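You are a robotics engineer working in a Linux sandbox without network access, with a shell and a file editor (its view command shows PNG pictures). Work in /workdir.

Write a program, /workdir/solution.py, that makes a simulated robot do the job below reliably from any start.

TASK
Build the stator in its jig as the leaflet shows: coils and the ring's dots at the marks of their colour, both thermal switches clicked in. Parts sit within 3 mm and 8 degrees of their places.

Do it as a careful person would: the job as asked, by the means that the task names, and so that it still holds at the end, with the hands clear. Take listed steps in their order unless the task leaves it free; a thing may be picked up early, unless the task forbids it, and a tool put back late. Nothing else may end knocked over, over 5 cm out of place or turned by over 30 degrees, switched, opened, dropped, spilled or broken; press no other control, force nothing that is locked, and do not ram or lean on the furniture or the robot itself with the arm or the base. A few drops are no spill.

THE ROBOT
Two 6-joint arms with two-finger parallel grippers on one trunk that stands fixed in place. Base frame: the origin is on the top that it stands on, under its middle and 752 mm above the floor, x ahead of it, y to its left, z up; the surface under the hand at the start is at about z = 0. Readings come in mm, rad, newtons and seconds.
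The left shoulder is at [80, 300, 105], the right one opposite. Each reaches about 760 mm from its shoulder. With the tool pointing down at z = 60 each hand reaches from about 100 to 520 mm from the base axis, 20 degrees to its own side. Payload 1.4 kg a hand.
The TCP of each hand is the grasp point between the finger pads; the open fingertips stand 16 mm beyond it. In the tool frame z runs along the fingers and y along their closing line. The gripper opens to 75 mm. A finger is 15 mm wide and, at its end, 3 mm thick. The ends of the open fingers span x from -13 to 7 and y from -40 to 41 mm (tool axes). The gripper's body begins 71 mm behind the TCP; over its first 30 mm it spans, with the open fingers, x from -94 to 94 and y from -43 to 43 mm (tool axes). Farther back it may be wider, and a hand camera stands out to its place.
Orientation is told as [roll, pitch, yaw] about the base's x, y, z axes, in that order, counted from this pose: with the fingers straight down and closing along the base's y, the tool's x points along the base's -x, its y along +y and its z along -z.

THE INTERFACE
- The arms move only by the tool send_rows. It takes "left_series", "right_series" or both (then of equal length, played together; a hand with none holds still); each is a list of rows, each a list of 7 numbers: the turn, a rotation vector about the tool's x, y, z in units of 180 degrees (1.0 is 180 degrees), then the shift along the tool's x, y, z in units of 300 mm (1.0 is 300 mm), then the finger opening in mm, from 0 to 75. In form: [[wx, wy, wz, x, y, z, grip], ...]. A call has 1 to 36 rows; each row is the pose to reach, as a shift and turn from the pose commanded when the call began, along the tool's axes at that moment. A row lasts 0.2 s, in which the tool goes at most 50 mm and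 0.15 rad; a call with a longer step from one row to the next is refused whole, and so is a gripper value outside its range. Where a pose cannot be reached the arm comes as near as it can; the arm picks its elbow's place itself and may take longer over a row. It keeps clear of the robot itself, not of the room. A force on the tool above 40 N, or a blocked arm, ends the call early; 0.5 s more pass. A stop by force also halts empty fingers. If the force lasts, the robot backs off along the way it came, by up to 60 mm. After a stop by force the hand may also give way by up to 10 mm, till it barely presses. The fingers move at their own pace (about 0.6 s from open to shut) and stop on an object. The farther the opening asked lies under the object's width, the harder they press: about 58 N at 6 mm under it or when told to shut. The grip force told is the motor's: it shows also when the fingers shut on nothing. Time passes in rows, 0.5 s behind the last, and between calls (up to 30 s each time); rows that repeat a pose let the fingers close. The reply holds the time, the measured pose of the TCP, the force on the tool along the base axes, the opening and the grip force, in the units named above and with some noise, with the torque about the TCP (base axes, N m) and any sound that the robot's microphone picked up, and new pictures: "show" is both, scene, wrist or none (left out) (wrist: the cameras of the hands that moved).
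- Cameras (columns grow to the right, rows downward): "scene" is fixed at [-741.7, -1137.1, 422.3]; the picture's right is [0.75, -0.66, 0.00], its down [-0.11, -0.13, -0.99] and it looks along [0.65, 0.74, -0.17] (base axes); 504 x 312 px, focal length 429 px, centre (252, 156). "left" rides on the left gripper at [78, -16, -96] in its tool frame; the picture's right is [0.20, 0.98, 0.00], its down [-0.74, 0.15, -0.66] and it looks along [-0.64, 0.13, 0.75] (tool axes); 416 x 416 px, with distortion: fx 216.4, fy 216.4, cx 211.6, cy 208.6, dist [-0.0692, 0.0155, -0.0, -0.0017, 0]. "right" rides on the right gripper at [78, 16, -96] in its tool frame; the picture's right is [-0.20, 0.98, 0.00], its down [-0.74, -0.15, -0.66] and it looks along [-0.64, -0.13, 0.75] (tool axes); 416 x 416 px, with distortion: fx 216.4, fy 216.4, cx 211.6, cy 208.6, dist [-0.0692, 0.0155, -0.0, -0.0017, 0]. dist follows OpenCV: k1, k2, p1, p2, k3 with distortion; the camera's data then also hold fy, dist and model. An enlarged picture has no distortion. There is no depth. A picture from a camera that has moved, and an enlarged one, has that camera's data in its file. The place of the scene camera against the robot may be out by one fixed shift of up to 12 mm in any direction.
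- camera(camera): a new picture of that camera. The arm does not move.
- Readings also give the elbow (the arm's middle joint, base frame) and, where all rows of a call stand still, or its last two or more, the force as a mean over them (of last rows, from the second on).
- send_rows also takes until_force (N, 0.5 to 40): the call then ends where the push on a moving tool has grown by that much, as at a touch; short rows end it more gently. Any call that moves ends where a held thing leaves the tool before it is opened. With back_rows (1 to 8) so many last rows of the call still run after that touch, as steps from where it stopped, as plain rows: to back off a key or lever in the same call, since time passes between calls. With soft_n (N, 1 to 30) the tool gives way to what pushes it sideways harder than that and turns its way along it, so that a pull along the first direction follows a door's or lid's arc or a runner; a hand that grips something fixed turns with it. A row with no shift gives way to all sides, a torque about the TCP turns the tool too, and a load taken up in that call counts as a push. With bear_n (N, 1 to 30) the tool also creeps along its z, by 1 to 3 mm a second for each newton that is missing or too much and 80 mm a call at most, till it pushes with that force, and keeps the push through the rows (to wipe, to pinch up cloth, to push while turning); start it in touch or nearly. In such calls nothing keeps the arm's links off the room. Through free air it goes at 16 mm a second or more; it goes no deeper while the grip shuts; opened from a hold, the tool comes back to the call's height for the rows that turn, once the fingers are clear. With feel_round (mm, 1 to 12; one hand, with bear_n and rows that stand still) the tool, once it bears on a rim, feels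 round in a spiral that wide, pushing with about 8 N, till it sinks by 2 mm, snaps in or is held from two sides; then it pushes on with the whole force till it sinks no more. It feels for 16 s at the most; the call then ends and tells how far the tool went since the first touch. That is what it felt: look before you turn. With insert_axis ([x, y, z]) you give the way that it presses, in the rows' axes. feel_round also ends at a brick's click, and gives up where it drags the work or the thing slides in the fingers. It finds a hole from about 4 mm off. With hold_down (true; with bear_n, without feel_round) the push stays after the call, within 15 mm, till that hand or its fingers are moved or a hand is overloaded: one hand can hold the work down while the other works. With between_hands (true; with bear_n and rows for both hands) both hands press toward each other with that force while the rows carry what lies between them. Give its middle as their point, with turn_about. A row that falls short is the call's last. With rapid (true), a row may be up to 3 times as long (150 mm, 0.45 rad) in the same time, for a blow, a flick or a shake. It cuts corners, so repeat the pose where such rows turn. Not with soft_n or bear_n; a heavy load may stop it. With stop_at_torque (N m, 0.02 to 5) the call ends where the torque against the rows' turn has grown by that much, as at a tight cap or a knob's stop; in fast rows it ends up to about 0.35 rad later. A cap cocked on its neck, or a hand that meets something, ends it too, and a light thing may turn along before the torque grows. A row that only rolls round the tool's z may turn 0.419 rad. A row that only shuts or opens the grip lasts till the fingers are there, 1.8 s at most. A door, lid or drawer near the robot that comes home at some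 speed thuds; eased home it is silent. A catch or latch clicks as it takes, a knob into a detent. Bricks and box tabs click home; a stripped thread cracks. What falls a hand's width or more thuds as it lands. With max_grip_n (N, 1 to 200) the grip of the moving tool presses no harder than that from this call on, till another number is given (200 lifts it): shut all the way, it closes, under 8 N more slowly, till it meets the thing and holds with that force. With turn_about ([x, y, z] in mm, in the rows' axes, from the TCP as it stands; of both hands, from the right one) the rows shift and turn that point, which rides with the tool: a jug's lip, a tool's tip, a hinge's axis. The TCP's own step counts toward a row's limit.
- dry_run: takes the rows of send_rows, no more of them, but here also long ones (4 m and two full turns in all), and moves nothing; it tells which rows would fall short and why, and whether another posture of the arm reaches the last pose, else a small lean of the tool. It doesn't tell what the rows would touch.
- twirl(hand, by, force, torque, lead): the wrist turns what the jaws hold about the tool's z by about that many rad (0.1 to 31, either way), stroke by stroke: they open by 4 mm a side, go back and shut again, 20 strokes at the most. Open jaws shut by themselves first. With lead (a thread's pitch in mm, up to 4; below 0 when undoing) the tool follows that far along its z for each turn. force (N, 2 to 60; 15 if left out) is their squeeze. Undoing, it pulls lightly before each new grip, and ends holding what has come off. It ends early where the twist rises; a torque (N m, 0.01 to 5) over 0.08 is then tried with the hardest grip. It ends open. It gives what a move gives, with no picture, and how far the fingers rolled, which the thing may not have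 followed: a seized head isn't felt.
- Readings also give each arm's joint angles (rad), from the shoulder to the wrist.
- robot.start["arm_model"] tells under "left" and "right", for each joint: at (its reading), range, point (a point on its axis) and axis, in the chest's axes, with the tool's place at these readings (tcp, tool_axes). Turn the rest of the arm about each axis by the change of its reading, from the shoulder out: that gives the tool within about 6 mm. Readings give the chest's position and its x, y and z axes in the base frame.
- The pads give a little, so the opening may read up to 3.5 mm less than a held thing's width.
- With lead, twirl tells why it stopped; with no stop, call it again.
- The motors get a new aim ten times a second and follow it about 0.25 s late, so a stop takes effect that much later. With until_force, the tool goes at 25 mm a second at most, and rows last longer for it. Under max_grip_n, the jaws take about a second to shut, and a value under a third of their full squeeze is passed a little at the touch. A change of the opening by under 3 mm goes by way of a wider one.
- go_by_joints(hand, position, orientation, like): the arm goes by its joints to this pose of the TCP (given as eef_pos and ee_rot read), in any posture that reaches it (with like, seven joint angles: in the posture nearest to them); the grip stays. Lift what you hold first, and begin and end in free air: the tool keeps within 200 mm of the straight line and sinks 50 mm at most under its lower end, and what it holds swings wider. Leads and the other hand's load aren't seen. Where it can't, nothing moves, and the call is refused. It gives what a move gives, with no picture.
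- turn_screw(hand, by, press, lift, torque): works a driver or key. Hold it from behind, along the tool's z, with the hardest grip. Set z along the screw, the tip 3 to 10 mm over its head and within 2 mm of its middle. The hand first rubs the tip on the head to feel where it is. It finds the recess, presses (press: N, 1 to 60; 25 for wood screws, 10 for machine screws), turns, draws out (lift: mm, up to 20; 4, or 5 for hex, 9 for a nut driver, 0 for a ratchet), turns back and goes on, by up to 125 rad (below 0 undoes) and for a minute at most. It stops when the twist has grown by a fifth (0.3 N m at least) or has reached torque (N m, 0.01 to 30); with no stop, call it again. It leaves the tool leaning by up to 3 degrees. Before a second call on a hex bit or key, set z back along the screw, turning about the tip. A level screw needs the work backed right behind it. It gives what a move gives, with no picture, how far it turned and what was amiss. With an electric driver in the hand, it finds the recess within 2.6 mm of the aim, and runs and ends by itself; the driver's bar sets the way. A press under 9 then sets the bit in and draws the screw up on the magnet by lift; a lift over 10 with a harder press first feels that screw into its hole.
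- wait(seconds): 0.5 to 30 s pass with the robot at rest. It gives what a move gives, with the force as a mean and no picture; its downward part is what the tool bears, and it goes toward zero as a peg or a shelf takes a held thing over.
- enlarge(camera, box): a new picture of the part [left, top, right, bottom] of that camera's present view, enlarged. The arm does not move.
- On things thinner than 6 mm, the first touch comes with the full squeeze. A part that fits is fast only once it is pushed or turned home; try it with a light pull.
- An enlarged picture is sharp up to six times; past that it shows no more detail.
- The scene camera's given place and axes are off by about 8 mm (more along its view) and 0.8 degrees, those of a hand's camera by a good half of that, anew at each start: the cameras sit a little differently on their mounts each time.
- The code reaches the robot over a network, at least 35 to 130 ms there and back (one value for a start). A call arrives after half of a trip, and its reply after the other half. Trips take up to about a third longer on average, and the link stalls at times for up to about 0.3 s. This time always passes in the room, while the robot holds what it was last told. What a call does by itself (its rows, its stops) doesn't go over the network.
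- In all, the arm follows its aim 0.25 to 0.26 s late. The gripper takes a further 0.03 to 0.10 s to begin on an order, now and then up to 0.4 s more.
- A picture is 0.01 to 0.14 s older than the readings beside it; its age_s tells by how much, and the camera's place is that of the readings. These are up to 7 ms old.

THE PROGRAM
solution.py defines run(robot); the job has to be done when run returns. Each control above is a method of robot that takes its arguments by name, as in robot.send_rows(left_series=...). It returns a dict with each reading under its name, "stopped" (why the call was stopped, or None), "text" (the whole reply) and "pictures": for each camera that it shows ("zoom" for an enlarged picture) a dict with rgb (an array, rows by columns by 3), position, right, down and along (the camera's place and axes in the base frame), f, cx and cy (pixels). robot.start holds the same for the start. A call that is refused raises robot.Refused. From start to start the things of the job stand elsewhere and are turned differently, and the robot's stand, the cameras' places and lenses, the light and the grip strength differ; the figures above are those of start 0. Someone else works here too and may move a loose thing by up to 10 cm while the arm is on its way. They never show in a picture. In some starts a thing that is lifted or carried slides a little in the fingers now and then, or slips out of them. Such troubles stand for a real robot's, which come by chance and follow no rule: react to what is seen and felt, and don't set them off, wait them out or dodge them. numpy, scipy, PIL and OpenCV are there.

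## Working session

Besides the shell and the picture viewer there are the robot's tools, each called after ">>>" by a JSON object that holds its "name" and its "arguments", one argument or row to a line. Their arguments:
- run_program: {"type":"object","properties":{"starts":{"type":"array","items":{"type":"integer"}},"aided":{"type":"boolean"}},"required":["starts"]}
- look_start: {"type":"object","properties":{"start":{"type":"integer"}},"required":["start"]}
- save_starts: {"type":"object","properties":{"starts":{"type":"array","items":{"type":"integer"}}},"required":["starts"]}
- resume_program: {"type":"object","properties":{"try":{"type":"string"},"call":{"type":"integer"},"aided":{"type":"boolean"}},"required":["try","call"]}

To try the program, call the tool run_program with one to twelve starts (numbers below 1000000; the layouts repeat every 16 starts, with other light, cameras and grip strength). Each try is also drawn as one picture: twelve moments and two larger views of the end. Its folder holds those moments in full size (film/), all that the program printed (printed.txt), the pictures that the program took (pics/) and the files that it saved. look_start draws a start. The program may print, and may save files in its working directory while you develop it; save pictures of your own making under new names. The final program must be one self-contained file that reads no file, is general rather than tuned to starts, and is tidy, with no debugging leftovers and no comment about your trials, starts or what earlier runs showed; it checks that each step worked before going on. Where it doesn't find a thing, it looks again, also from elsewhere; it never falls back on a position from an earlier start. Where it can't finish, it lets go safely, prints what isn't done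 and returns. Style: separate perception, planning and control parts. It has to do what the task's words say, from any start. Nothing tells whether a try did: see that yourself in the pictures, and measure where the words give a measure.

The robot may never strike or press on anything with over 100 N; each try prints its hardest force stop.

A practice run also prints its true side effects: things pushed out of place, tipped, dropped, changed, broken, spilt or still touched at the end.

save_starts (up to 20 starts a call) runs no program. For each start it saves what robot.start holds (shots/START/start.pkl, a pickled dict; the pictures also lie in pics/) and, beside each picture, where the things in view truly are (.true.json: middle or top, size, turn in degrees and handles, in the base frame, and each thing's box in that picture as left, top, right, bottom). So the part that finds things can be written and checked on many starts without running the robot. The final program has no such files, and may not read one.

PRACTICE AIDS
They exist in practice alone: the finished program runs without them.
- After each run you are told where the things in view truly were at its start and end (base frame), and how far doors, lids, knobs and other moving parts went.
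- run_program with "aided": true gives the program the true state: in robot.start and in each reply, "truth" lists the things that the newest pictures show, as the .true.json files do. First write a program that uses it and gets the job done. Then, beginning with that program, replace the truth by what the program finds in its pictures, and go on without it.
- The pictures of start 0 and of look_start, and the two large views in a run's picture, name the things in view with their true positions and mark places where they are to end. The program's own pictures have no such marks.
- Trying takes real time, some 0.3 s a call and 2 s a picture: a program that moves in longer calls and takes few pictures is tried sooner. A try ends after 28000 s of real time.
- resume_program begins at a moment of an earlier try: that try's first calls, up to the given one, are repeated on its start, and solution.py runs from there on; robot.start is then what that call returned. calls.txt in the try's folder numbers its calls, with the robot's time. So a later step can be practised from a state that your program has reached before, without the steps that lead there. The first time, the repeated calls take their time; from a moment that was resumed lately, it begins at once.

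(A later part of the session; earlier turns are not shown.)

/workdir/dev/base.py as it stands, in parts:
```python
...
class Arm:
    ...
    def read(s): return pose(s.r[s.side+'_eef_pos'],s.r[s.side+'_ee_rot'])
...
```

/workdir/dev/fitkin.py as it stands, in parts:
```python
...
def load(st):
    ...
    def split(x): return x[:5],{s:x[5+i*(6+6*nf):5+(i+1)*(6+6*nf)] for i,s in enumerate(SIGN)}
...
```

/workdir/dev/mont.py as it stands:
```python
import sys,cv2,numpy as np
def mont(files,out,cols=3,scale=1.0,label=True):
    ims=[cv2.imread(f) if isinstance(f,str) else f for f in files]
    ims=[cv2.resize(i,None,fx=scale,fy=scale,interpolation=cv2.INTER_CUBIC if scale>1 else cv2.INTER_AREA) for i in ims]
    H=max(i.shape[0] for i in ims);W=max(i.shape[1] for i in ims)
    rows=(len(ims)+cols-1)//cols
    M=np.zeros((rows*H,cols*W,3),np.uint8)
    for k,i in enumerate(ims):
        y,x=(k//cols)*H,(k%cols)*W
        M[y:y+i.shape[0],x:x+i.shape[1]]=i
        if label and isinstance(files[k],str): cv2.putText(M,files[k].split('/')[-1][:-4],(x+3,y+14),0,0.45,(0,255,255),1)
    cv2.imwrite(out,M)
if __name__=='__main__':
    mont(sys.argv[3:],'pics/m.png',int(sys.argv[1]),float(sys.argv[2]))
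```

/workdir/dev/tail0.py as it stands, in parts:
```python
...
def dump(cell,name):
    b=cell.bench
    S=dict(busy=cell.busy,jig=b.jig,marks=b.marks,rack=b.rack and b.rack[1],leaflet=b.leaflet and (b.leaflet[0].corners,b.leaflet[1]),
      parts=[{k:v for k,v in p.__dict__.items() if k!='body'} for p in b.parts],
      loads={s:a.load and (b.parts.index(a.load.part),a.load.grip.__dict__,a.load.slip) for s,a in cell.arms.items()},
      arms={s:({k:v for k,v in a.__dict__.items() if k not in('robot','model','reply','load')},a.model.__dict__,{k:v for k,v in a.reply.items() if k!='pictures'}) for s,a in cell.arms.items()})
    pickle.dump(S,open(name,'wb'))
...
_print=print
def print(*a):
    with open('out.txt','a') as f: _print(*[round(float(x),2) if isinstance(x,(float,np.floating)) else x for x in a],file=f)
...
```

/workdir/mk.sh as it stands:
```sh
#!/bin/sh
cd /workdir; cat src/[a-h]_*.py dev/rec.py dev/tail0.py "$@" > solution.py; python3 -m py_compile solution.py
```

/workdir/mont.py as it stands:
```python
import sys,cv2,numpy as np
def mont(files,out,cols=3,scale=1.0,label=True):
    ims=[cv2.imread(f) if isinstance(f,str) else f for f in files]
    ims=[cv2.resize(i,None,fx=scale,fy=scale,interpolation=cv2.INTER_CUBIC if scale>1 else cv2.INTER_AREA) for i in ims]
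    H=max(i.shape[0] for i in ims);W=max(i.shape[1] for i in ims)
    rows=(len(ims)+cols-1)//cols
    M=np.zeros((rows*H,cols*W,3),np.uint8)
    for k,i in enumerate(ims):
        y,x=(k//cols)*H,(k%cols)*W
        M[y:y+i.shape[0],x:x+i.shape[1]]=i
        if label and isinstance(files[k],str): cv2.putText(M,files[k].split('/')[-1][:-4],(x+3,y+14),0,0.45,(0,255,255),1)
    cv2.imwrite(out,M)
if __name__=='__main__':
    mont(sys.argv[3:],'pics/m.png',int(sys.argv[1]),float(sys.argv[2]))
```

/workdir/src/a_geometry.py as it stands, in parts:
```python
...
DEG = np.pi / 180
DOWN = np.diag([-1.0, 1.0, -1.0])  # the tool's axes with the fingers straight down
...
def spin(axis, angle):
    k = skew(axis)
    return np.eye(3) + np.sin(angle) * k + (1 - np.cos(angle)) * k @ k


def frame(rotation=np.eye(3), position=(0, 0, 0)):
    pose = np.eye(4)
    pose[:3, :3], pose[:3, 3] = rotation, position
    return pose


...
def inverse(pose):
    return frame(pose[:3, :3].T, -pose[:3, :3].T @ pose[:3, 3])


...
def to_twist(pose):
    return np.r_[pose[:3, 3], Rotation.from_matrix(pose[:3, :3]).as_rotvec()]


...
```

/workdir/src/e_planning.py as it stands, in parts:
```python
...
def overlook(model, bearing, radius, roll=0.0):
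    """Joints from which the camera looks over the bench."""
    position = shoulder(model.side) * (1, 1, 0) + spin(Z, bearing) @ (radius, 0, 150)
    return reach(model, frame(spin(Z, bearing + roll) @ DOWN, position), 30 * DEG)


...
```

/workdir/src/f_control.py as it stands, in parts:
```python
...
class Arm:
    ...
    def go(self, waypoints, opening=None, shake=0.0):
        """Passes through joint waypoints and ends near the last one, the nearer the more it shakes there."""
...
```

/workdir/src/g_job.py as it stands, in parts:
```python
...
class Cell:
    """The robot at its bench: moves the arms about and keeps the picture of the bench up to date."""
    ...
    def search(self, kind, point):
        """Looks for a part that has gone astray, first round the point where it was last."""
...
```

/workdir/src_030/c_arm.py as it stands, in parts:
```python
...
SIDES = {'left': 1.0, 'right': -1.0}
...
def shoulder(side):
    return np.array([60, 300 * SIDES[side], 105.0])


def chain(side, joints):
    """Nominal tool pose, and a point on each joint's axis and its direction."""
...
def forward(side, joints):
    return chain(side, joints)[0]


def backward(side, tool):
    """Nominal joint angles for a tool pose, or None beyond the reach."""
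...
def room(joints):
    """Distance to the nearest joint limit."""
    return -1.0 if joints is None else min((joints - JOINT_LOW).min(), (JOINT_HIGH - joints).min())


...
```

```bash
cd /workdir && cat dev/rec.py dev/tail0.py dev/x8.py dev/x9.py dev/sl.py dev/ed.py dev/show.py
```

```text
import pickle,io
def _names():
    d={'YOKE':YOKE,'WEDGE':WEDGE,'SWITCH':SWITCH,'RACK':RACK,'PALM':PALM,'WRIST':WRIST,'MAST':MAST,'FINGERS[1]':FINGERS[1],'FINGERS[-1]':FINGERS[-1]}
    d.update({'COILS[%r]'%c:COILS[c] for c in COLOURS})
    for p in itertools.permutations(COLOURS): d['jig_body(%r)'%(p*2,)]=jig_body(p*2);d['ring_body(%r)'%(p*2,)]=ring_body(p*2)
    return {id(b):n for n,b in d.items()}
_N={}
class _P(pickle.Pickler):
    def persistent_id(s,o):
        if isinstance(o,Body):
            if not _N: _N.update(_names())
            return ('B',_N.get(id(o)) or 'Body([(np.array(%r),"white",0)])'%o.corners.tolist())
        if isinstance(o,Picture):
            d=dict(o.__dict__);raw=d['data']['rgb'];d['bal']=d.pop('rgb').mean((0,1))/raw.mean((0,1))
            d['data']=dict(d['data'],rgb=cv2.imencode('.png',raw)[1]);return ('P',d)
        if isinstance(o,Part): return ('T',dict(o.__dict__))
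class _U(pickle.Unpickler):
    def persistent_load(s,p):
        if p[0]=='B': return eval(p[1])
        if p[0]=='T': o=Part.__new__(Part);o.__dict__.update(p[1]);return o
        d=p[1];d['data']['rgb']=cv2.imdecode(d['data']['rgb'],1);o=Picture(d['data'],d['pose'],d['bal']);o.__dict__.update(d);return o
def records(path,name=None):
    f=open(path+'/rec.pkl','rb')
    while True:
        try: h=pickle.load(f)
        except EOFError: return
        if name is None or h[0]==name: yield h[:2]+tuple(_U(io.BytesIO(h[2])).load())
_DEPTH=0
def record(name,counter):
    f=globals()[name]
    def g(*a,**k):
        global _DEPTH
        _DEPTH+=1
        try: r=f(*a,**k)
        finally: _DEPTH-=1
        if _DEPTH: return r
        b=io.BytesIO();_P(b).dump((a,k,r))
        with open('rec.pkl','ab') as o: pickle.dump((name,counter(),b.getvalue()),o)
        return r
    globals()[name]=g
import pickle, time, os, sys
np.set_printoptions(precision=2,suppress=True,linewidth=200)
class Log:
    def __init__(s,robot): s.r=robot; s.start=robot.start; s.log=[]; s.Refused=robot.Refused; s.n=0
    def __getattr__(s,n):
        def f(**k):
            s.n+=1; r=getattr(s.r,n)(**k); extra=[l for l in r['text'].split('\n') if not l.startswith(('t:','left','right','chest'))] if n in('send_rows','go_by_joints','wait') else []
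            if extra: print('TEXT',s.n,extra,[q for q in r if q not in s.start and 'joints allow' not in q])
            return r
        return f
_fit=fit_edges;DBG=[]
def overlay(picture,scene,count,text=''):
    im=np.clip(picture.rgb[...,::-1]*1.2,0,255).astype(np.uint8).copy()
    if count:
        for u in visible_edges(picture,scene,count)[1]: cv2.circle(im,tuple((u*16).round().astype(int).tolist()),11,(0,255,0),-1,cv2.LINE_AA,4)
    cv2.putText(im,text,(3,14),0,0.5,(0,255,255),1)
    return im
def dump(cell,name):
    b=cell.bench
    S=dict(busy=cell.busy,jig=b.jig,marks=b.marks,rack=b.rack and b.rack[1],leaflet=b.leaflet and (b.leaflet[0].corners,b.leaflet[1]),
      parts=[{k:v for k,v in p.__dict__.items() if k!='body'} for p in b.parts],
      loads={s:a.load and (b.parts.index(a.load.part),a.load.grip.__dict__,a.load.slip) for s,a in cell.arms.items()},
      arms={s:({k:v for k,v in a.__dict__.items() if k not in('robot','model','reply','load')},a.model.__dict__,{k:v for k,v in a.reply.items() if k!='pictures'}) for s,a in cell.arms.items()})
    pickle.dump(S,open(name,'wb'))
def restore(robot,name):
    S=pickle.load(open(name,'rb'));cell=Cell.__new__(Cell);b=cell.bench=Bench();cell.arms={};cell.busy=S.get('busy',set(SIDES))
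    b.jig,b.marks=S['jig'],S['marks'];b.rack=None if S['rack'] is None else (RACK,S['rack'])
    b.leaflet=S['leaflet'] and (Body([(S['leaflet'][0],'white',0)]),S['leaflet'][1])
    for d in S['parts']:
        p=Part(d['kind'],cell.body_of(d['kind']),d['pose']);p.__dict__.update(d);b.parts.append(p)
    for s,(d,m,r) in S['arms'].items():
        a=cell.arms[s]=Arm.__new__(Arm);a.trim,a.arrivals=np.array([-.1,0,-.27,-.1,0,-.1])*DEG*(1 if s=='left' else np.array([0,0,1,0,0,0])),5;a.__dict__.update(d);a.robot=robot;a.reply=r;a.model=ArmModel.__new__(ArmModel);a.model.__dict__.update(m)
        l=S.get('loads',{}).get(s);a.load=l and Load(b.parts[l[0]],Grip(**l[1]),l[2])
    return cell
_print=print
def print(*a):
    with open('out.txt','a') as f: _print(*[round(float(x),2) if isinstance(x,(float,np.floating)) else x for x in a],file=f)
def tw(p): return to_twist(p)*(1,1,1,57.3,57.3,57.3)
ARRIVALS=[]

def CHECKPOINT(cell,tag):
    n=cell.arms['left'].robot.n;dump(cell,'state%d.pkl'%n);print('#',n,tag,round(time.process_time()),round(time.time()-T0));pickle.dump(ARRIVALS,open('arrivals.pkl','wb'))
T0=time.time()

def MISHAP(cell,kind,f):
    n=cell.arms['left'].robot.n;dump(cell,'state%d.pkl'%n);_print(n,kind,str(f)[:90],[(s[0],a.tool[:3,3].round()) for s,a in cell.arms.items() if s in cell.busy])
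import traceback
def run(robot):
    robot=Log(robot)
    for n in ('locate','search_edges','fit_edges'): record(n,lambda:robot.n)
    try: build(robot)
    except Exception as e:
        print(traceback.format_exc());_print('CRASH',robot.n,repr(e)[:200])
def rows_to(arm,path):
    o=inverse(forward(arm.side,arm.command));return [[*(t[3:]/np.pi).tolist(),*(t[:3]/300).tolist(),75] for t in (to_twist(o@forward(arm.side,q)) for q in path)]
def run(robot):
    cell=Cell(robot);arm=cell.arms['right'];q0=arm.command
    for q in ([22.8,-19.3,146.9,52.6,89.1,9.7],[87.9,-34.1,146.2,37.6,89.6,1.1],[50.2,-31.7,165.5,41.5,83.2,-46.4]):
        for n in (1,12):
            t=time.time();r=robot.dry_run(right_series=rows_to(arm,np.linspace(q0,np.array(q)*DEG,n+1)[1:]))
            _print(round(time.time()-t,2),list(r),r['text'][:700])
import glob,pickle,sys,time,json,os
for _f in sorted(glob.glob('/workdir/src/[a-h]_*.py')): exec(compile(open(_f).read(),_f,'exec'))
sys.path.insert(0,'/workdir/dev')
from mont import mont
np.set_printoptions(precision=2,suppress=True,linewidth=200)
def overlay(picture,scene,count,scale=1,text='',gain=1.2):
    im=cv2.resize(np.clip(picture.rgb[...,::-1]*gain,0,255).astype(np.uint8),None,fx=scale,fy=scale,interpolation=cv2.INTER_CUBIC)
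    if count:
        for u in visible_edges(picture,scene,count)[1]: cv2.circle(im,tuple((((u+0.5)*scale-0.5)*16).round().astype(int).tolist()),11,(0,255,0),-1,cv2.LINE_AA,4)
    cv2.putText(im,text,(3,14),0,0.5,(0,255,255),1)
    return im
def reading(r,s): return frame(Rotation.from_euler('xyz',r[s+'_ee_rot']).as_matrix()@DOWN,r[s+'_eef_pos'])
exec(open('/workdir/dev/rec.py').read())
def ov(picture,scene,count,text,crop=1):
    im=np.clip(picture.rgb[...,::-1]*1.25,0,255).astype(np.uint8).copy()
    P,u,n,s,f=visible_edges(picture,scene,count);sc=picture.scale(P.mean(0));off,g=seek_edges(picture,u,n,s,f,max(1.5,0.6*sc));ok=(g>2.5)&(abs(off)<3*np.hypot(.3,.07*sc))
    c=u.mean(0);h=max(60,int(abs(u-c).max()*1.15));k=400/(2*h)
    im=cv2.warpAffine(im,np.array([[k,0,200-k*c[0]],[0,k,200-k*c[1]]]),(400,400),flags=cv2.INTER_CUBIC)
    for p,o in zip((u-c)*k+200,ok): cv2.circle(im,tuple((p*16).round().astype(int).tolist()),14,(0,255,0) if o else (255,0,255),-1,cv2.LINE_AA,4)
    cv2.putText(im,text,(3,14),0,0.5,(0,255,255),1);return im
exec(open('/workdir/dev/tail0.py').read().replace('def overlay','def overlay_').replace('_print=print\ndef print','def _unused'))
import re
def sub(f,a,b):
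    f='/workdir/src/'+f;s=open(f).read();assert s.count(a)==1,(f,s.count(a),a);open(f,'w').write(s.replace(a,b))
def redef(f,name,text,indent=''):
    """replace a def/class (at that indent) by text"""
    f='/workdir/src/'+f;s=open(f).read()
    m=re.search(r'^%s(def|class) %s\b.*\n(?:(?:%s[ ].*)?\n)*'%(indent,name,indent),s,re.M);assert m,name
    old=m.group(0);tail='\n'*(len(old)-len(old.rstrip('\n')))
    open(f,'w').write(s[:m.start()]+(text.strip('\n')+tail if text else '')+s[m.end():])
def add(f,text):
    f='/workdir/src/'+f;s=open(f).read();open(f,'w').write(s.rstrip('\n')+'\n\n'+('' if text.lstrip('\n').startswith(' ') else '\n')+text.strip('\n')+'\n\n\n')
exec(open('/workdir/dev/sl.py').read())
run=sys.argv[1];calls=eval(sys.argv[2]);cols=int(sys.argv[3]) if len(sys.argv)>3 else 3;ims=[]
for name,n,a,k,r in records('/workdir/runs/'+run):
    if n in calls and name in('fit_edges','search_edges'):
        picture,origin,movers,others=a[0][0] if name=='fit_edges' else a[0]
        try: ims.append(ov(picture,[(b,origin@r[0]@p) for b,p in movers]+others,len(movers),'%d %.2f'%(n,r[-1])))
        except Exception as e: ims.append(np.clip(picture.rgb[:400,:400,::-1],0,255).astype(np.uint8))
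mont(ims[:12],'/workdir/pics/m.png',cols,float(sys.argv[4]) if len(sys.argv)>4 else 1)
```

```bash
cd /workdir && cat runs/032_start0/printed.txt | cut -c1-1200; python3 -c "
import pickle
s=pickle.load(open('shots/0/start.pkl','rb'));print(s['arm_model']['right']);print([k for k in s])"
```

```text
0.13 ['stopped', 'text', 'right hand would fall short', 'pictures'] right hand would fall short: row 1 (row 1: the arm would meet the robot's body; short by 45.0 mm and 0.035 rad; no clear posture reaches the last pose from here; it does with the tool turned by [-0.262, -0.052, 0.0] rad about the base axes)
0.15 ['stopped', 'text', 'right hand would fall short', 'pictures'] right hand would fall short: row 12 (row 12: the arm would meet the robot's body; short by 26.0 mm and 0.017 rad; no clear posture reaches the last pose from here; it does with the tool turned by [-0.262, -0.052, 0.0] rad about the base axes)
0.19 ['stopped', 'text', 'right hand would fall short', 'pictures'] right hand would fall short: row 1 (row 1: the arm would meet the robot's body; short by 136.0 mm and 0.559 rad; no clear posture reaches the last pose from here; it does with the tool turned by [-0.017, -0.227, -0.14] rad about the base axes)
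0.15 ['stopped', 'text', 'right hand would fall short', 'pictures'] right hand would fall short: row 12 (row 12: the arm would meet the robot's body; short by 17.0 mm and 0.07 rad; no clear posture reaches the last pose from here; it does with the tool turned by [-0.017, -0.227, -0.14] rad about the base axes)
0.15 ['stopped', 'text', 'right hand would fall short', 'pictures'] right hand would fall short: row 1 (row 1: the arm would meet the robot's body; short by 46.0 mm and 0.244 rad; no clear posture reaches the last pose from here)
0.17 ['stopped', 'text', 'right hand would fall short', 'pictures'] right hand would fall short: row 11, 12 (row 11: the arm would meet the robot's body; short by 32.0 mm and 0.14 rad; no clear posture reaches the last pose from here)
{'at': [0.00908, 0.44384, 0.0, 1.28718, 1.42733, 1.56312, 0.00908], 'range': [[-2.58309, 3.01942], [-1.53589, 2.05949], [0.0, 0.0], [0.03491, 3.05433], [-1.53589, 1.53589], [0.03491, 3.10669], [-2.05949, 2.05949]], 'point': [[60.0, -300.0, -40.9], [80.0, -299.8, 0.0], [80.0, -299.8, 0.0], [193.3, -298.8, 238.5], [444.8, -296.5, 258.6], [483.0, -296.1, 184.0], [442.9, -296.2, 149.3]], 'axis': [[0.0, 0.0, 1.0], [-0.0092, 1.0, 0.0], [0.0, 0.0, 0.0], [-0.0092, 1.0, 0.0], [-0.0092, 1.0, 0.0], [-0.9998, -0.0092, 0.0167], [-0.0167, 0.0075, -0.9998]], 'slides': [False, False, False, False, False, False, False], 'tcp': [396.8, -295.2, 19.1], 'tool_axes': [[-0.9999, 0.0, 0.0167], [0.0001, 1.0, 0.0075], [-0.0167, 0.0075, -0.9998]]}
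['stopped', 'text', 't', 'left_eef_pos', 'left_ee_rot', 'left_contact_force', 'left_wrist_torque', 'left_width', 'left_finger_force', 'left_joint angles', 'left_elbow', 'right_eef_pos', 'right_ee_rot', 'right_contact_force', 'right_wrist_torque', 'right_width', 'right_finger_force', 'right_joint angles', 'right_elbow', 'chest position', 'chest axes', 'pictures', 'arm_model']
```

View /workdir/start0/pics/000_scene.png

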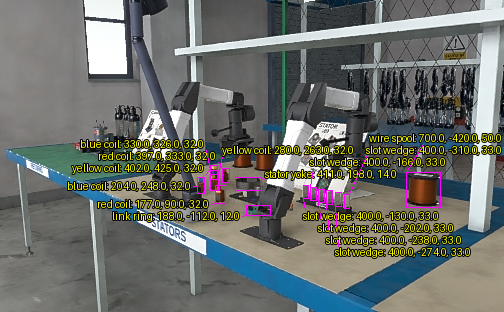

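```bash
cd /workdir && cat > dev/x10.py <<'EOF'
import re
def rows_to(arm,path):
    o=inverse(forward(arm.side,arm.command));return [[*(t[3:]/np.pi).tolist(),*(t[:3]/300).tolist(),75] for t in (to_twist(o@forward(arm.side,q)) for q in path)]
def run(robot):
    cell=Cell(robot);out=[];seed=int(abs(robot.start['left_eef_pos'][0]*1000));rnd=np.random.default_rng(seed);t0=time.time()
    for side in ('right','left'):
        arm=cell.arms[side];arm.go([overlook(arm.model,SIDES[side]*10*DEG,260)])
    while time.time()-t0<330:
        side=('right','left')[len(out)%2];arm=cell.arms[side];q0=arm.command
        b=rnd.uniform(-150,120)*SIDES[side]*DEG if rnd.random()<.5 else rnd.uniform(-110,30)*SIDES[side]*DEG
        R=spin(Z,b+rnd.uniform(-2,2))@spin(Y,rnd.normal(0,.4))@spin(X,rnd.normal(0,.15))@DOWN
        z=rnd.uniform(5,150)
        path=[backward(side,frame(R,shoulder(side)*(1,1,0)+spin(Z,b)@(r,0,z))) for r in np.linspace(280,20,27)]
        n=0
        while n<27 and room(path[n])>0.02: n+=1
        if n<6: continue
        path=list(np.linspace(q0,path[0],10)[1:-1])+path[:n]
        try: r=robot.dry_run(**{side+'_series':rows_to(arm,path)})
        except robot.Refused as e: out.append((side,None,str(e)));continue
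        out.append((side,np.array(path),r['text']))
    pickle.dump(out,open('probe.pkl','wb'));_print(len(out))
EOF
./mk.sh dev/x10.py
```

```text
(no output)
```

>>> {"name": "run_program", "arguments": {
  "starts": [0,1]
}}

```text
start 0: the program ran to its end; ended at 166 s after 937 calls; force stops 0; side effects: none; picture: runs/033_start0/film.png
truly, at the start (base frame, mm): stator yoke middle [411.0, 198.0, 14.0], turned -94.0 degrees; red coil middle [177.0, 90.0, 32.0], turned 35.0 degrees; slot wedge middle [400.0, -130.0, 33.0], turned 0.0 degrees; yellow coil middle [402.0, 425.0, 32.0], turned 76.0 degrees; slot wedge middle [400.0, -166.0, 33.0], turned 0.0 degrees; blue coil middle [204.0, 248.0, 32.0], turned 138.0 degrees; slot wedge middle [400.0, -202.0, 33.0], turned 0.0 degrees; red coil middle [397.0, 333.0, 32.0], turned -31.0 degrees; slot wedge middle [400.0, -238.0, 33.0], turned 0.0 degrees; yellow coil middle [280.0, 263.0, 32.0], turned -1.0 degrees; slot wedge middle [400.0, -274.0, 33.0], turned 0.0 degrees; blue coil middle [330.0, 326.0, 32.0], turned 78.0 degrees; slot wedge middle [400.0, -310.0, 33.0], turned 0.0 degrees; link ring middle [188.0, -112.0, 12.0], turned -120.0 degrees; thermal switch middle [293.0, -284.0, 12.0], turned 45.0 degrees; wire spool middle [700.0, -420.0, 50.0], turned -82.0 degrees
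truly, at the end (base frame, mm): stator yoke middle [411.0, 198.0, 14.0], turned -94.0 degrees; red coil middle [177.0, 90.0, 32.0], turned 35.0 degrees; slot wedge middle [400.0, -130.0, 33.0], turned 0.0 degrees; yellow coil middle [402.0, 425.0, 32.0], turned 76.0 degrees; slot wedge middle [400.0, -166.0, 33.0], turned 0.0 degrees; blue coil middle [204.0, 248.0, 32.0], turned 138.0 degrees; slot wedge middle [400.0, -202.0, 33.0], turned 0.0 degrees; red coil middle [397.0, 333.0, 32.0], turned -31.0 degrees; slot wedge middle [400.0, -238.0, 33.0], turned 0.0 degrees; yellow coil middle [280.0, 263.0, 32.0], turned -1.0 degrees; slot wedge middle [400.0, -274.0, 33.0], turned 0.0 degrees; blue coil middle [330.0, 326.0, 32.0], turned 78.0 degrees; slot wedge middle [400.0, -310.0, 33.0], turned 0.0 degrees; link ring middle [188.0, -112.0, 12.0], turned -120.0 degrees; thermal switch middle [288.0, -163.0, 12.0], turned -88.0 degrees; thermal switch middle [293.0, -284.0, 12.0], turned 45.0 degrees
933

start 1: the program ran to its end; ended at 96 s after 976 calls; force stops 0; side effects: none; picture: runs/033_start1/film.png
truly, at the start (base frame, mm): stator yoke middle [359.0, 100.0, 14.0], turned -94.0 degrees; red coil middle [187.0, 61.0, 32.0], turned -174.0 degrees; slot wedge middle [350.0, -230.0, 33.0], turned 0.0 degrees; yellow coil middle [392.0, 276.0, 32.0], turned 98.0 degrees; slot wedge middle [350.0, -266.0, 33.0], turned 0.0 degrees; blue coil middle [45.0, 168.0, 32.0], turned 168.0 degrees; slot wedge middle [350.0, -302.0, 33.0], turned 0.0 degrees; red coil middle [314.0, 274.0, 32.0], turned -132.0 degrees; slot wedge middle [350.0, -338.0, 33.0], turned 0.0 degrees; yellow coil middle [132.0, 60.0, 32.0], turned -36.0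 degrees; slot wedge middle [350.0, -374.0, 33.0], turned 0.0 degrees; blue coil middle [173.0, 317.0, 32.0], turned 104.0 degrees; slot wedge middle [350.0, -410.0, 33.0], turned 0.0 degrees; link ring middle [224.0, -257.0, 12.0], turned 13.0 degrees; thermal switch middle [257.0, -335.0, 12.0], turned 112.0 degrees; leaflet middle [577.0, -100.0, 133.0], turned -98.0 degrees
truly, at the end (base frame, mm): stator yoke middle [359.0, 100.0, 14.0], turned -94.0 degrees; red coil middle [187.0, 61.0, 32.0], turned -174.0 degrees; slot wedge middle [350.0, -230.0, 33.0], turned 0.0 degrees; yellow coil middle [392.0, 276.0, 32.0], turned 98.0 degrees; slot wedge middle [350.0, -266.0, 33.0], turned 0.0 degrees; blue coil middle [45.0, 168.0, 32.0], turned 168.0 degrees; slot wedge middle [350.0, -302.0, 33.0], turned 0.0 degrees; red coil middle [314.0, 274.0, 32.0], turned -132.0 degrees; slot wedge middle [350.0, -338.0, 33.0], turned 0.0 degrees; yellow coil middle [132.0, 60.0, 32.0], turned -36.0 degrees; slot wedge middle [350.0, -374.0, 33.0], turned 0.0 degrees; blue coil middle [173.0, 317.0, 32.0], turned 104.0 degrees; slot wedge middle [350.0, -410.0, 33.0], turned 0.0 degrees; link ring middle [224.0, -257.0, 12.0], turned 13.0 degrees; thermal switch middle [257.0, -335.0, 12.0], turned 112.0 degrees; wire spool middle [640.0, 460.0, 50.0], turned -70.0 degrees
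972
```

```bash
cd /workdir && cat > dev/sc.py <<'EOF'
exec(open('/workdir/dev/sl.py').read())
import re,collections
P=sum([pickle.load(open('/workdir/runs/033_start%d/probe.pkl'%s,'rb')) for s in (0,1)],[])
C=collections.Counter();D=[]
for side,path,text in P:
    if path is None: C['refused '+text[:50]]+=1;continue
    m=re.search(r'\(row (\d+): ([^;]*);',text)
    if not m: C[text[:60]]+=1;D.append((side,path[-1],None));continue
    k=int(m.group(1))-1;C[m.group(2)+(' early' if k<9 else '')]+=1
    if 'body' in m.group(2) and k>0: D.append((side,path[k-1],path[k]))
    elif 'body' not in m.group(2): pass
for k,v in C.most_common(): print(v,k)
pickle.dump(D,open('/workdir/dev/D.pkl','wb'))
for side,a,b in D[:60]:
    if b is not None: print(side[0],(b/DEG).round(),(forward(side,b)[:3,3]-shoulder(side)*(1,1,0)).round())
EOF
python3 dev/sc.py
```

```text
1180 the arm would meet the robot's body
406 the arm would meet the robot's body early
270 every row is in reach
42 joint 6 at its end (1 is at the shoulder) early
6 joint 4 at its end (1 is at the shoulder) early
1 joint 4, 6 at its end (1 is at the shoulder) early
l [ 87. -25. 135.  79.  99.  11.] [ 22. -77.  88.]
l [ -9. -21. 133.  78.  76.  -7.] [ 98. -20.  90.]
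r [ 75. -14. 142.  46.  83.  -6.] [ 28. 168.  16.]
l [ 42.   1. 139.  62.  73.  56.] [  37. -145.   23.]
r [ 10. -46. 142.  74.  68. -53.] [89. 47. 79.]
l [110.   2. 110.  68. 124.  78.] [ -35. -272.   96.]
r [ 65. -34. 148.  66. 102. -81.] [120.  72.  53.]
l [-59. -22. 146.  55.  92. -73.] [ 36. 156.  26.]
r [ 96.   6. 111.  58.  91. -30.] [ -3. 278.  66.]
l [91. 14. 96. 74. 91. 26.] [ -21. -275.   95.]
l [ 33. -25. 138.  75.  92.  62.] [ 71. -84.  67.]
l [ -6. -22. 146.  65.  83. -76.] [105.  32.  23.]
r [ 20.   3. 136.  58.  93.  -8.] [126.  30.   7.]
l [ 10. -25. 148.  61.  85.  30.] [ 85. -52.  27.]
r [103.   7. 101.  74. 106. -37.] [ 12. 268. 123.]
l [  1. -26. 150.  59.  87.  45.] [102. -42.  21.]
r [108.  -9. 124.  53. 145.  67.] [ 29. 275. 114.]
l [-45.   3. 135.  71.  95. -16.] [43. 79. 39.]
r [-77. -27. 150.  52.  79.  69.] [ 103. -122.   27.]
l [-125.  -17.  133.   81.   78.   29.] [ -1. 100.  93.]
r [ -2. -31. 143.  71.  80.  17.] [81. 39. 63.]
l [ 43. -29. 138.  84. 123. 110.] [116. -32.  80.]
r [-53. -31. 151.  63.  61.  48.] [140.  -4.  60.]
l [ 25. -51. 144.  73. 105.  41.] [ 87. -23.  74.]
r [-69. -25. 149.  52. 104. -88.] [ -20. -179.   32.]
l [ 21. -34. 135.  84.  83.  60.] [ 55. -83. 106.]
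r [100.  27.  99.  77. 116. -40.] [ 52. 271.  64.]
l [ 66.  11. 136.  35.  53.  83.] [ -23. -279.   13.]
r [-89. -42. 143.  64.  92.  26.] [  15. -119.   68.]
l [92. 19. 93. 76. 89.  6.] [ -18. -279.   88.]
r [ 18. -43. 131.  83.  87.  49.] [ 75.  66. 125.]
l [ 82.   1. 127.  75.  97.  -0.] [  37. -114.   62.]
r [ 51. -38. 146.  69. 103. -68.] [125.  35.  67.]
r [-18. -53. 151.  59.  99.  38.] [115. -35.  50.]
l [ 43. -30. 133.  82.  86.  11.] [ 42. -68. 102.]
l [-48. -14. 133.  77.  88.  -2.] [62. 65. 76.]
l [ 19. -43. 144.  73. 107. 105.] [125. -36.  67.]
r [ 83.  11. 114.  62.  66. -94.] [  5. 278.  27.]
l [-37. -19. 139.  74.  86.  45.] [97. 22. 62.]
r [ 92.   6. 109.  63.  91. -53.] [ 28. 279.  78.]
r [ 66. -20. 132.  79.  90. -14.] [47. 77. 88.]
l [ 16. -28. 150.  59. 107. -38.] [111.  45.  32.]
r [-98. -33. 153.  44.  77. -49.] [ -20. -159.   14.]
l [ 19. -21. 143.  49.  84.   5.] [143. -71.  28.]
l [-93. -15. 133.  70.  98. -35.] [-55. 129.  71.]
r [ 89.   0. 125.  49. 110.  81.] [ 22. 277.  34.]
l [ 99.  15.  93.  83. 106. -36.] [  29. -270.  125.]
r [ 19. -36. 153.  59.  63. -86.] [107.  75.  20.]
l [-40. -32. 132.  86.  87.  66.] [ 98.  18. 108.]
r [-15. -34. 138.  66.  85. -29.] [124. -40.  78.]
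l [ 97.   6. 108.  69. 105. -52.] [  46. -265.  101.]
```

```bash
cd /workdir && cat > dev/sc2.py <<'EOF'
exec(open('/workdir/dev/sl.py').read())
from scipy.optimize import least_squares
D=pickle.load(open('/workdir/dev/D.pkl','rb'))
def mirror(side,q):  # everything as the left arm; joints are mirrored by construction
    t,p,a=chain('left',q);return t,p
rows=[];kind=[]
for side,a,b in D:
    if b is None: rows.append(mirror(side,a));kind.append(0)
    elif np.linalg.norm(forward(side,a)[:3,3]-forward(side,b)[:3,3])<12: rows.append(mirror(side,(a+b)/2));kind.append(1)
T=np.array([r[0] for r in rows]);Pj=np.array([r[1] for r in rows]);kind=np.array(kind);print(len(T),kind.sum())
def seg(p,a,b):
    d=b-a;t=np.clip(((p-a)*d).sum(-1)/(d*d).sum(-1),0,1);return np.linalg.norm(p-a-t[...,None]*d,axis=-1)
S0=np.array([[0,38,8,6],[0,-38,8,6],[-20,50,-60,15],[-20,-50,-60,15],[78,-16,-96,25],[-60,50,-80,20],[-60,-50,-80,20],[-44,0,-166,40],[-44,0,-115,40]],float)
x0=np.r_[S0.ravel(),45,80,40,30,0,0, 0,0,0,0, 35]
def dists(x):
    S=x[:S0.size].reshape(-1,4);rb,hb,ru,rm,mx,my,mx2,my2,ux,bx,rf=x[S0.size:]
    p=np.einsum('nij,kj->nki',T[:,:3,:3],S[:,:3])+T[:,None,:3,3]
    base=seg(p,np.array([60+bx,300,-100.]),np.array([60+bx,300,hb]))-rb
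    up=seg(p,Pj[:,None,1],Pj[:,None,2])-ru
    mast=seg(p,np.array([mx,my,0.]),np.array([mx+mx2,my+my2,400.]))-rm
    return np.stack([base,up,mast],1)-S[:,3]
def res(x):
    d=dists(x).min((1,2));return np.r_[np.where(kind==1,d,np.minimum(d,0)),(x-x0)*0.15]
r=least_squares(res,x0,loss='soft_l1',f_scale=4);x=r.x
print(x[:S0.size].reshape(-1,4).round(),x[S0.size:].round())
d=dists(x);m=d.min((1,2));which=d.reshape(len(d),-1).argmin(1)
for b in range(3):
    s=(which//len(S0)==b)&(kind==1)
    if s.any(): print(b,s.sum(),np.percentile(m[s],[0,1,5,25,50,75,95,99,100]).round(),np.bincount(which[s]%len(S0)))
print(np.percentile(m[kind==0],[0,1,5,25]))
for i in np.argsort(-m*kind)[:12]: print(m[i].round(),which[i],T[i,:3,3].round(),Pj[i,2].round(),Pj[i,3].round(),Pj[i,4].round())
EOF
python3 dev/sc2.py
```

```text
1450 1180
[[   4.   43.   -9.   11.]
 [   3.  -38.    5.   13.]
 [  -7.   50.  -63.   24.]
 [ -14.  -32.  -63.   40.]
 [  82.  -19. -126.   24.]
 [ -80.   37.  -62.   42.]
 [ -38. -143.  -89.  -25.]
 [ -57.   42. -182.   45.]
 [ -42.   -5. -115.   43.]] [ 126.  -25.   40.   42.   15.   25. -125.   -5.    0.  -53.   35.]
0 219 [-60. -57. -26.  -9.  -0.   9.  18.  30.  37.] [95 71  4  4 17 20  8]
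1 938 [-16. -10.  -6.  -3.  -0.   3.   8.  16.  22.] [130  56 191 177 318  25  38   3]
2 23 [-14. -13.  -7.  -3.   0.   2.  13.  23.  26.] [0 3 0 3 3 7 2 4 1]
[-60.67  -4.35   0.46   8.74]
37.0 0 [ 96. 159.  69.] [ 62. 298. 368.] [209. 115. 277.] [194. 133. 207.]
36.0 0 [ 76. 156.  80.] [ 78. 277. 369.] [220.  98. 261.] [200. 124. 194.]
30.0 0 [106. 152.  51.] [ 77. 286. 369.] [246. 147. 244.] [224. 165. 176.]
27.0 4 [233. 156.  19.] [ -9. 375. 339.] [149. 203. 244.] [176. 174. 181.]
26.0 0 [ 71. 145.  66.] [ 31. 339. 360.] [175. 147. 281.] [166. 159. 209.]
26.0 21 [124.  43. 108.] [ 60. 217. 361.] [ 58. -33. 327.] [ 58. -19. 254.]
23.0 3 [ 83. 127.  37.] [  6. 411. 327.] [114. 190. 269.] [121. 175. 198.]
22.0 1 [127. 183.  65.] [ 22. 363. 352.] [149. 150. 307.] [147. 154. 233.]
22.0 11 [128. 417.  63.] [ 37. 246. 357.] [134. 472. 302.] [129. 462. 229.]
21.0 4 [222. 269.  84.] [-33. 447. 284.] [102. 234. 278.] [111. 219. 206.]
20.0 1 [126. 171.  60.] [ 52. 365. 355.] [ 83. 122. 293.] [ 83. 125. 220.]
20.0 0 [119. 179.  35.] [ 71. 288. 369.] [224. 127. 249.] [206. 147. 180.]
```

```bash
cd /workdir && cat > dev/sc3.py <<'EOF'
src=open('/workdir/dev/sc2.py').read();exec(src[:src.index('S0=')])
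S0=np.array([[0,40,0,12],[0,-40,0,12],[-10,42,-63,30],[-10,-42,-63,30],[82,-19,-120,26],[-75,35,-65,35],[-75,-35,-65,35],[-50,0,-175,50],[-42,0,-115,43]],float)
def sbox(p,c,h):
    d=abs(p-c)-h;return np.linalg.norm(np.maximum(d,0),axis=-1)+np.minimum(d.max(-1),0)
names='ru rm mx my rs sz bx bhx bhy bh px phx phy ph'.split()
x0=np.r_[S0.ravel(),40,30,0,0,55,90, 60,45,45,60, 30,100,100,8]
def dists(x):
    S=x[:S0.size].reshape(-1,4);ru,rm,mx,my,rs,sz,bx,bhx,bhy,bh,px,phx,phy,ph=x[S0.size:]
    p=np.einsum('nij,kj->nki',T[:,:3,:3],S[:,:3])+T[:,None,:3,3]
    base=sbox(p,np.array([bx,300,0]),np.array([bhx,bhy,bh]))
    plate=sbox(p,np.array([px,300,0]),np.array([phx,phy,ph]))
    sh=np.linalg.norm(p-Pj[:,None,1]*(1,1,0)-(0,0,sz),axis=-1)-rs
    up=seg(p,Pj[:,None,1],Pj[:,None,2])-ru
    mast=np.hypot(p[...,0]-mx,p[...,1]-my)-rm
    return np.stack([base,plate,sh,up,mast],1)-S[:,3]
def res(x):
    d=dists(x).min((1,2));return np.r_[np.where(kind==1,d,np.minimum(d,0)),(x-x0)*0.3]
r=least_squares(res,x0,loss='soft_l1',f_scale=6);x=r.x
print(x[:S0.size].reshape(-1,4).round(),dict(zip(names,x[S0.size:].round().tolist())))
d=dists(x);m=d.min((1,2));which=d.reshape(len(d),-1).argmin(1)
for b in range(5):
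    s=(which//len(S0)==b)&(kind==1)
    if s.any(): print(b,s.sum(),np.percentile(m[s],[0,1,5,25,50,75,95,99,100]).round(),np.bincount(which[s]%len(S0)))
print(np.percentile(m[kind==0],[0,1,5,25]))
for i in np.argsort(-m*kind)[:12]: print(m[i].round(),divmod(which[i],len(S0)),T[i,:3,3].round(),T[i,:3,2].round(1),T[i,:3,0].round(1),Pj[i,4].round())
EOF
python3 dev/sc3.py
```

```text
1450 1180
[[   3.   40.   -5.    5.]
 [  -1.  -38.   -4.    9.]
 [  -9.   48.  -65.   17.]
 [   1.  -55.  -66.    8.]
 [  81.  -19. -119.   14.]
 [-126.   45.  -85.   11.]
 [ -43.  -39.  -65.   24.]
 [ -64.   24. -212.   22.]
 [ -52.    3.  -79.   57.]] {'ru': 47.0, 'rm': 4.0, 'mx': 51.0, 'my': 61.0, 'rs': 45.0, 'sz': 117.0, 'bx': 60.0, 'bhx': 45.0, 'bhy': 62.0, 'bh': 64.0, 'px': 59.0, 'phx': 39.0, 'phy': 106.0, 'ph': 67.0}
0 26 [-9. -9. -8. -2. -0.  3.  6.  6.  6.] [13  5  4  0  3  0  1]
1 214 [-15. -14.  -9.  -3.   0.   3.   8.  10.  14.] [69 65 15 10 17  1 10  0 27]
2 307 [-10.  -6.  -6.  -2.  -0.   2.   6.   7.  10.] [39 19 95 59 58  0 25  0 12]
3 599 [-10.  -9.  -6.  -3.  -0.   3.   6.   8.  10.] [ 80  60  96  64 259   0  20   0  20]
4 34 [-16. -15. -10.  -4.   1.   4.  13.  19.  21.] [ 0  2  0  3  2  6  3  7 11]
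[-5.78 -2.31  0.06  7.04]
21.0 (np.int64(4), np.int64(8)) [90. 77. 58.] [ 0.1  0.3 -1. ] [-0.9 -0.5 -0.2] [119.  49. 225.]
15.0 (np.int64(4), np.int64(6)) [166.  57.   9.] [ 0.6  0.4 -0.7] [0.4 0.6 0.7] [ 49. -38.  92.]
14.0 (np.int64(1), np.int64(1)) [ 22. 430.  59.] [-0.2 -0.5 -0.9] [-0.  -0.9  0.5] [ 53. 544. 184.]
13.0 (np.int64(1), np.int64(1)) [ 28. 452.  38.] [-0.   0.2 -1. ] [-0.7 -0.7 -0.1] [ 63. 450. 206.]
12.0 (np.int64(4), np.int64(3)) [137.  78.  28.] [ 0.1  0.4 -0.9] [0.2 0.9 0.4] [108. -25. 163.]
10.0 (np.int64(2), np.int64(8)) [148. 226. 114.] [ 0.  0. -1.] [-0.3 -1.  -0. ] [154. 263. 282.]
10.0 (np.int64(3), np.int64(4)) [167. 364.  28.] [ 0.2  0.2 -1. ] [-0.5 -0.8 -0.3] [156. 367. 200.]
10.0 (np.int64(1), np.int64(1)) [ 25. 441.  62.] [-0.  -0.2 -1. ] [-0.5 -0.9  0.2] [ 47. 507. 219.]
9.0 (np.int64(3), np.int64(4)) [157. 179.   8.] [-0.   0.1 -1. ] [-0.6  0.8  0.1] [185. 121. 168.]
9.0 (np.int64(1), np.int64(1)) [153. 188.  25.] [ 0.1 -0.  -1. ] [ 0.4  0.9 -0. ] [128. 155. 192.]
9.0 (np.int64(1), np.int64(1)) [131. 185.  59.] [-0.3  0.1 -0.9] [ 0.9  0.4 -0.3] [151. 153. 227.]
9.0 (np.int64(1), np.int64(1)) [ 97. 461.  26.] [-0.  0. -1.] [-1.   0.2  0. ] [143. 443. 190.]
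```

```bash
cd /workdir && cat > dev/x10b.py <<'EOF'
import re
def rows_to(arm,path):
    o=inverse(forward(arm.side,arm.command));return [[*(t[3:]/np.pi).tolist(),*(t[:3]/300).tolist(),75] for t in (to_twist(o@forward(arm.side,q)) for q in path)]
def run(robot):
    cell=Cell(robot);out=[];seed=int(abs(robot.start['left_eef_pos'][0]*1000));rnd=np.random.default_rng(seed);t0=time.time()
    for side in ('right','left'):
        arm=cell.arms[side];arm.go([overlook(arm.model,SIDES[side]*0*DEG,170)])
    while time.time()-t0<300:
        side=('right','left')[len(out)%2];arm=cell.arms[side];q0=arm.command
        mode=rnd.integers(3);roll,pit,sw=rnd.uniform(-1.9,1.9),rnd.normal(0,.35),rnd.normal(0,.12);z=rnd.uniform(5,150)
        def at(b,r,zz=None):
            b=b*SIDES[side]*DEG
            return backward(side,frame(spin(Z,b)@spin(Y,pit)@spin(X,sw)@spin(Z,roll)@DOWN,shoulder(side)*(1,1,0)+spin(Z,b)@(r,0,z if zz is None else zz)))
        fold=lambda b: overlook(arm.model,SIDES[side]*b*DEG,150)
        if mode==0:
            r=rnd.uniform(180,450);path=[at(b,r) for b in np.linspace(-45,-90,26)];pre=list(np.linspace(q0,path[0],10)[1:-1]) if room(path[0])>0 else None
        elif mode==1:
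            r=rnd.uniform(180,450);path=[at(b,r) for b in np.linspace(-130,-85,26)];pre=[fold(b) for b in (-30,-60,-90,-115,-135)]+list(np.linspace(fold(-135),path[0],5)[1:-1]) if room(path[0])>0 else None
        else:
            b=rnd.uniform(-115,-65);path=[at(b,r) for r in np.linspace(170,400,26)];pre=[fold(b*k/5) for k in range(1,6)]+list(np.linspace(fold(b),path[0],5)[1:-1]) if room(path[0])>0 else None
        n=0
        while n<26 and room(path[n])>0.02: n+=1
        if n<10 or pre is None: continue
        path=pre+path[:n]
        try: r=robot.dry_run(**{side+'_series':rows_to(arm,path)})
        except robot.Refused as e: out.append((side,None,str(e)));continue
        out.append((side,np.array(path),r['text']))
    pickle.dump(out,open('probe.pkl','wb'));_print(len(out))
EOF
./mk.sh dev/x10b.py; ls shots/4/pics
```

```text
000_left.json
000_left.png
000_left.true.json
000_right.json
000_right.png
000_right.true.json
000_scene.json
000_scene.png
000_scene.true.json
```

>>> {"name": "run_program", "arguments": {
  "starts": [0]
}}

```text
start 0: the program ran to its end; ended at 106 s after 573 calls; force stops 0; side effects: none; picture: runs/034_start0/film.png
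truly, at the start (base frame, mm): stator yoke middle [411.0, 198.0, 14.0], turned -94.0 degrees; red coil middle [177.0, 90.0, 32.0], turned 35.0 degrees; slot wedge middle [400.0, -130.0, 33.0], turned 0.0 degrees; yellow coil middle [402.0, 425.0, 32.0], turned 76.0 degrees; slot wedge middle [400.0, -166.0, 33.0], turned 0.0 degrees; blue coil middle [204.0, 248.0, 32.0], turned 138.0 degrees; slot wedge middle [400.0, -202.0, 33.0], turned 0.0 degrees; red coil middle [397.0, 333.0, 32.0], turned -31.0 degrees; slot wedge middle [400.0, -238.0, 33.0], turned 0.0 degrees; yellow coil middle [280.0, 263.0, 32.0], turned -1.0 degrees; slot wedge middle [400.0, -274.0, 33.0], turned 0.0 degrees; blue coil middle [330.0, 326.0, 32.0], turned 78.0 degrees; slot wedge middle [400.0, -310.0, 33.0], turned 0.0 degrees; link ring middle [188.0, -112.0, 12.0], turned -120.0 degrees; thermal switch middle [293.0, -284.0, 12.0], turned 45.0 degrees; wire spool middle [700.0, -420.0, 50.0], turned -82.0 degrees
truly, at the end (base frame, mm): stator yoke middle [411.0, 198.0, 14.0], turned -94.0 degrees; red coil middle [177.0, 90.0, 32.0], turned 35.0 degrees; slot wedge middle [400.0, -130.0, 33.0], turned 0.0 degrees; yellow coil middle [402.0, 425.0, 32.0], turned 76.0 degrees; slot wedge middle [400.0, -166.0, 33.0], turned 0.0 degrees; blue coil middle [204.0, 248.0, 32.0], turned 138.0 degrees; slot wedge middle [400.0, -202.0, 33.0], turned 0.0 degrees; red coil middle [397.0, 333.0, 32.0], turned -31.0 degrees; slot wedge middle [400.0, -238.0, 33.0], turned 0.0 degrees; yellow coil middle [280.0, 263.0, 32.0], turned -1.0 degrees; slot wedge middle [400.0, -274.0, 33.0], turned 0.0 degrees; blue coil middle [330.0, 326.0, 32.0], turned 78.0 degrees; slot wedge middle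 [400.0, -310.0, 33.0], turned 0.0 degrees; link ring middle [188.0, -112.0, 12.0], turned -120.0 degrees; thermal switch middle [288.0, -163.0, 12.0], turned -88.0 degrees; thermal switch middle [293.0, -284.0, 12.0], turned 45.0 degrees
569
```

>>> {"name": "look_start", "arguments": {
  "start": 4
}}

```text
t: 0.0
left_eef_pos: [304.8, 295.7, 129.4]
left_ee_rot: [-0.009, 0.003, 0.0]
left_contact_force: [-0.2, -0.8, -0.8]
left_wrist_torque: [0.03, -0.02, 0.03]
left_width: 74.8
left_finger_force: 0.1
left_joint angles: [0.01, 0.066, 0.0, 1.742, 1.339, 1.562, 0.01]
left_elbow: [97.8, 299.3, 366.6]
right_eef_pos: [396.8, -295.9, 124.5]
right_ee_rot: [0.007, 0.016, -0.002]
right_contact_force: [0.6, -0.2, 0.6]
right_wrist_torque: [-0.04, 0.0, 0.02]
right_width: 75.0
right_finger_force: 0.0
right_joint angles: [0.009, 0.443, 0.0, 1.286, 1.428, 1.564, 0.009]
right_elbow: [193.2, -297.6, 343.9]
chest position: [-0.2, -0.0, 105.1]
chest axes: [[1.0, 0.0, 0.0], [0.0, 1.0, 0.0], [0.0, 0.0, 1.0]]
pictures: runs/035_start4/pics/000_scene.png, runs/035_start4/pics/000_right.png, runs/035_start4/pics/000_left.png
```

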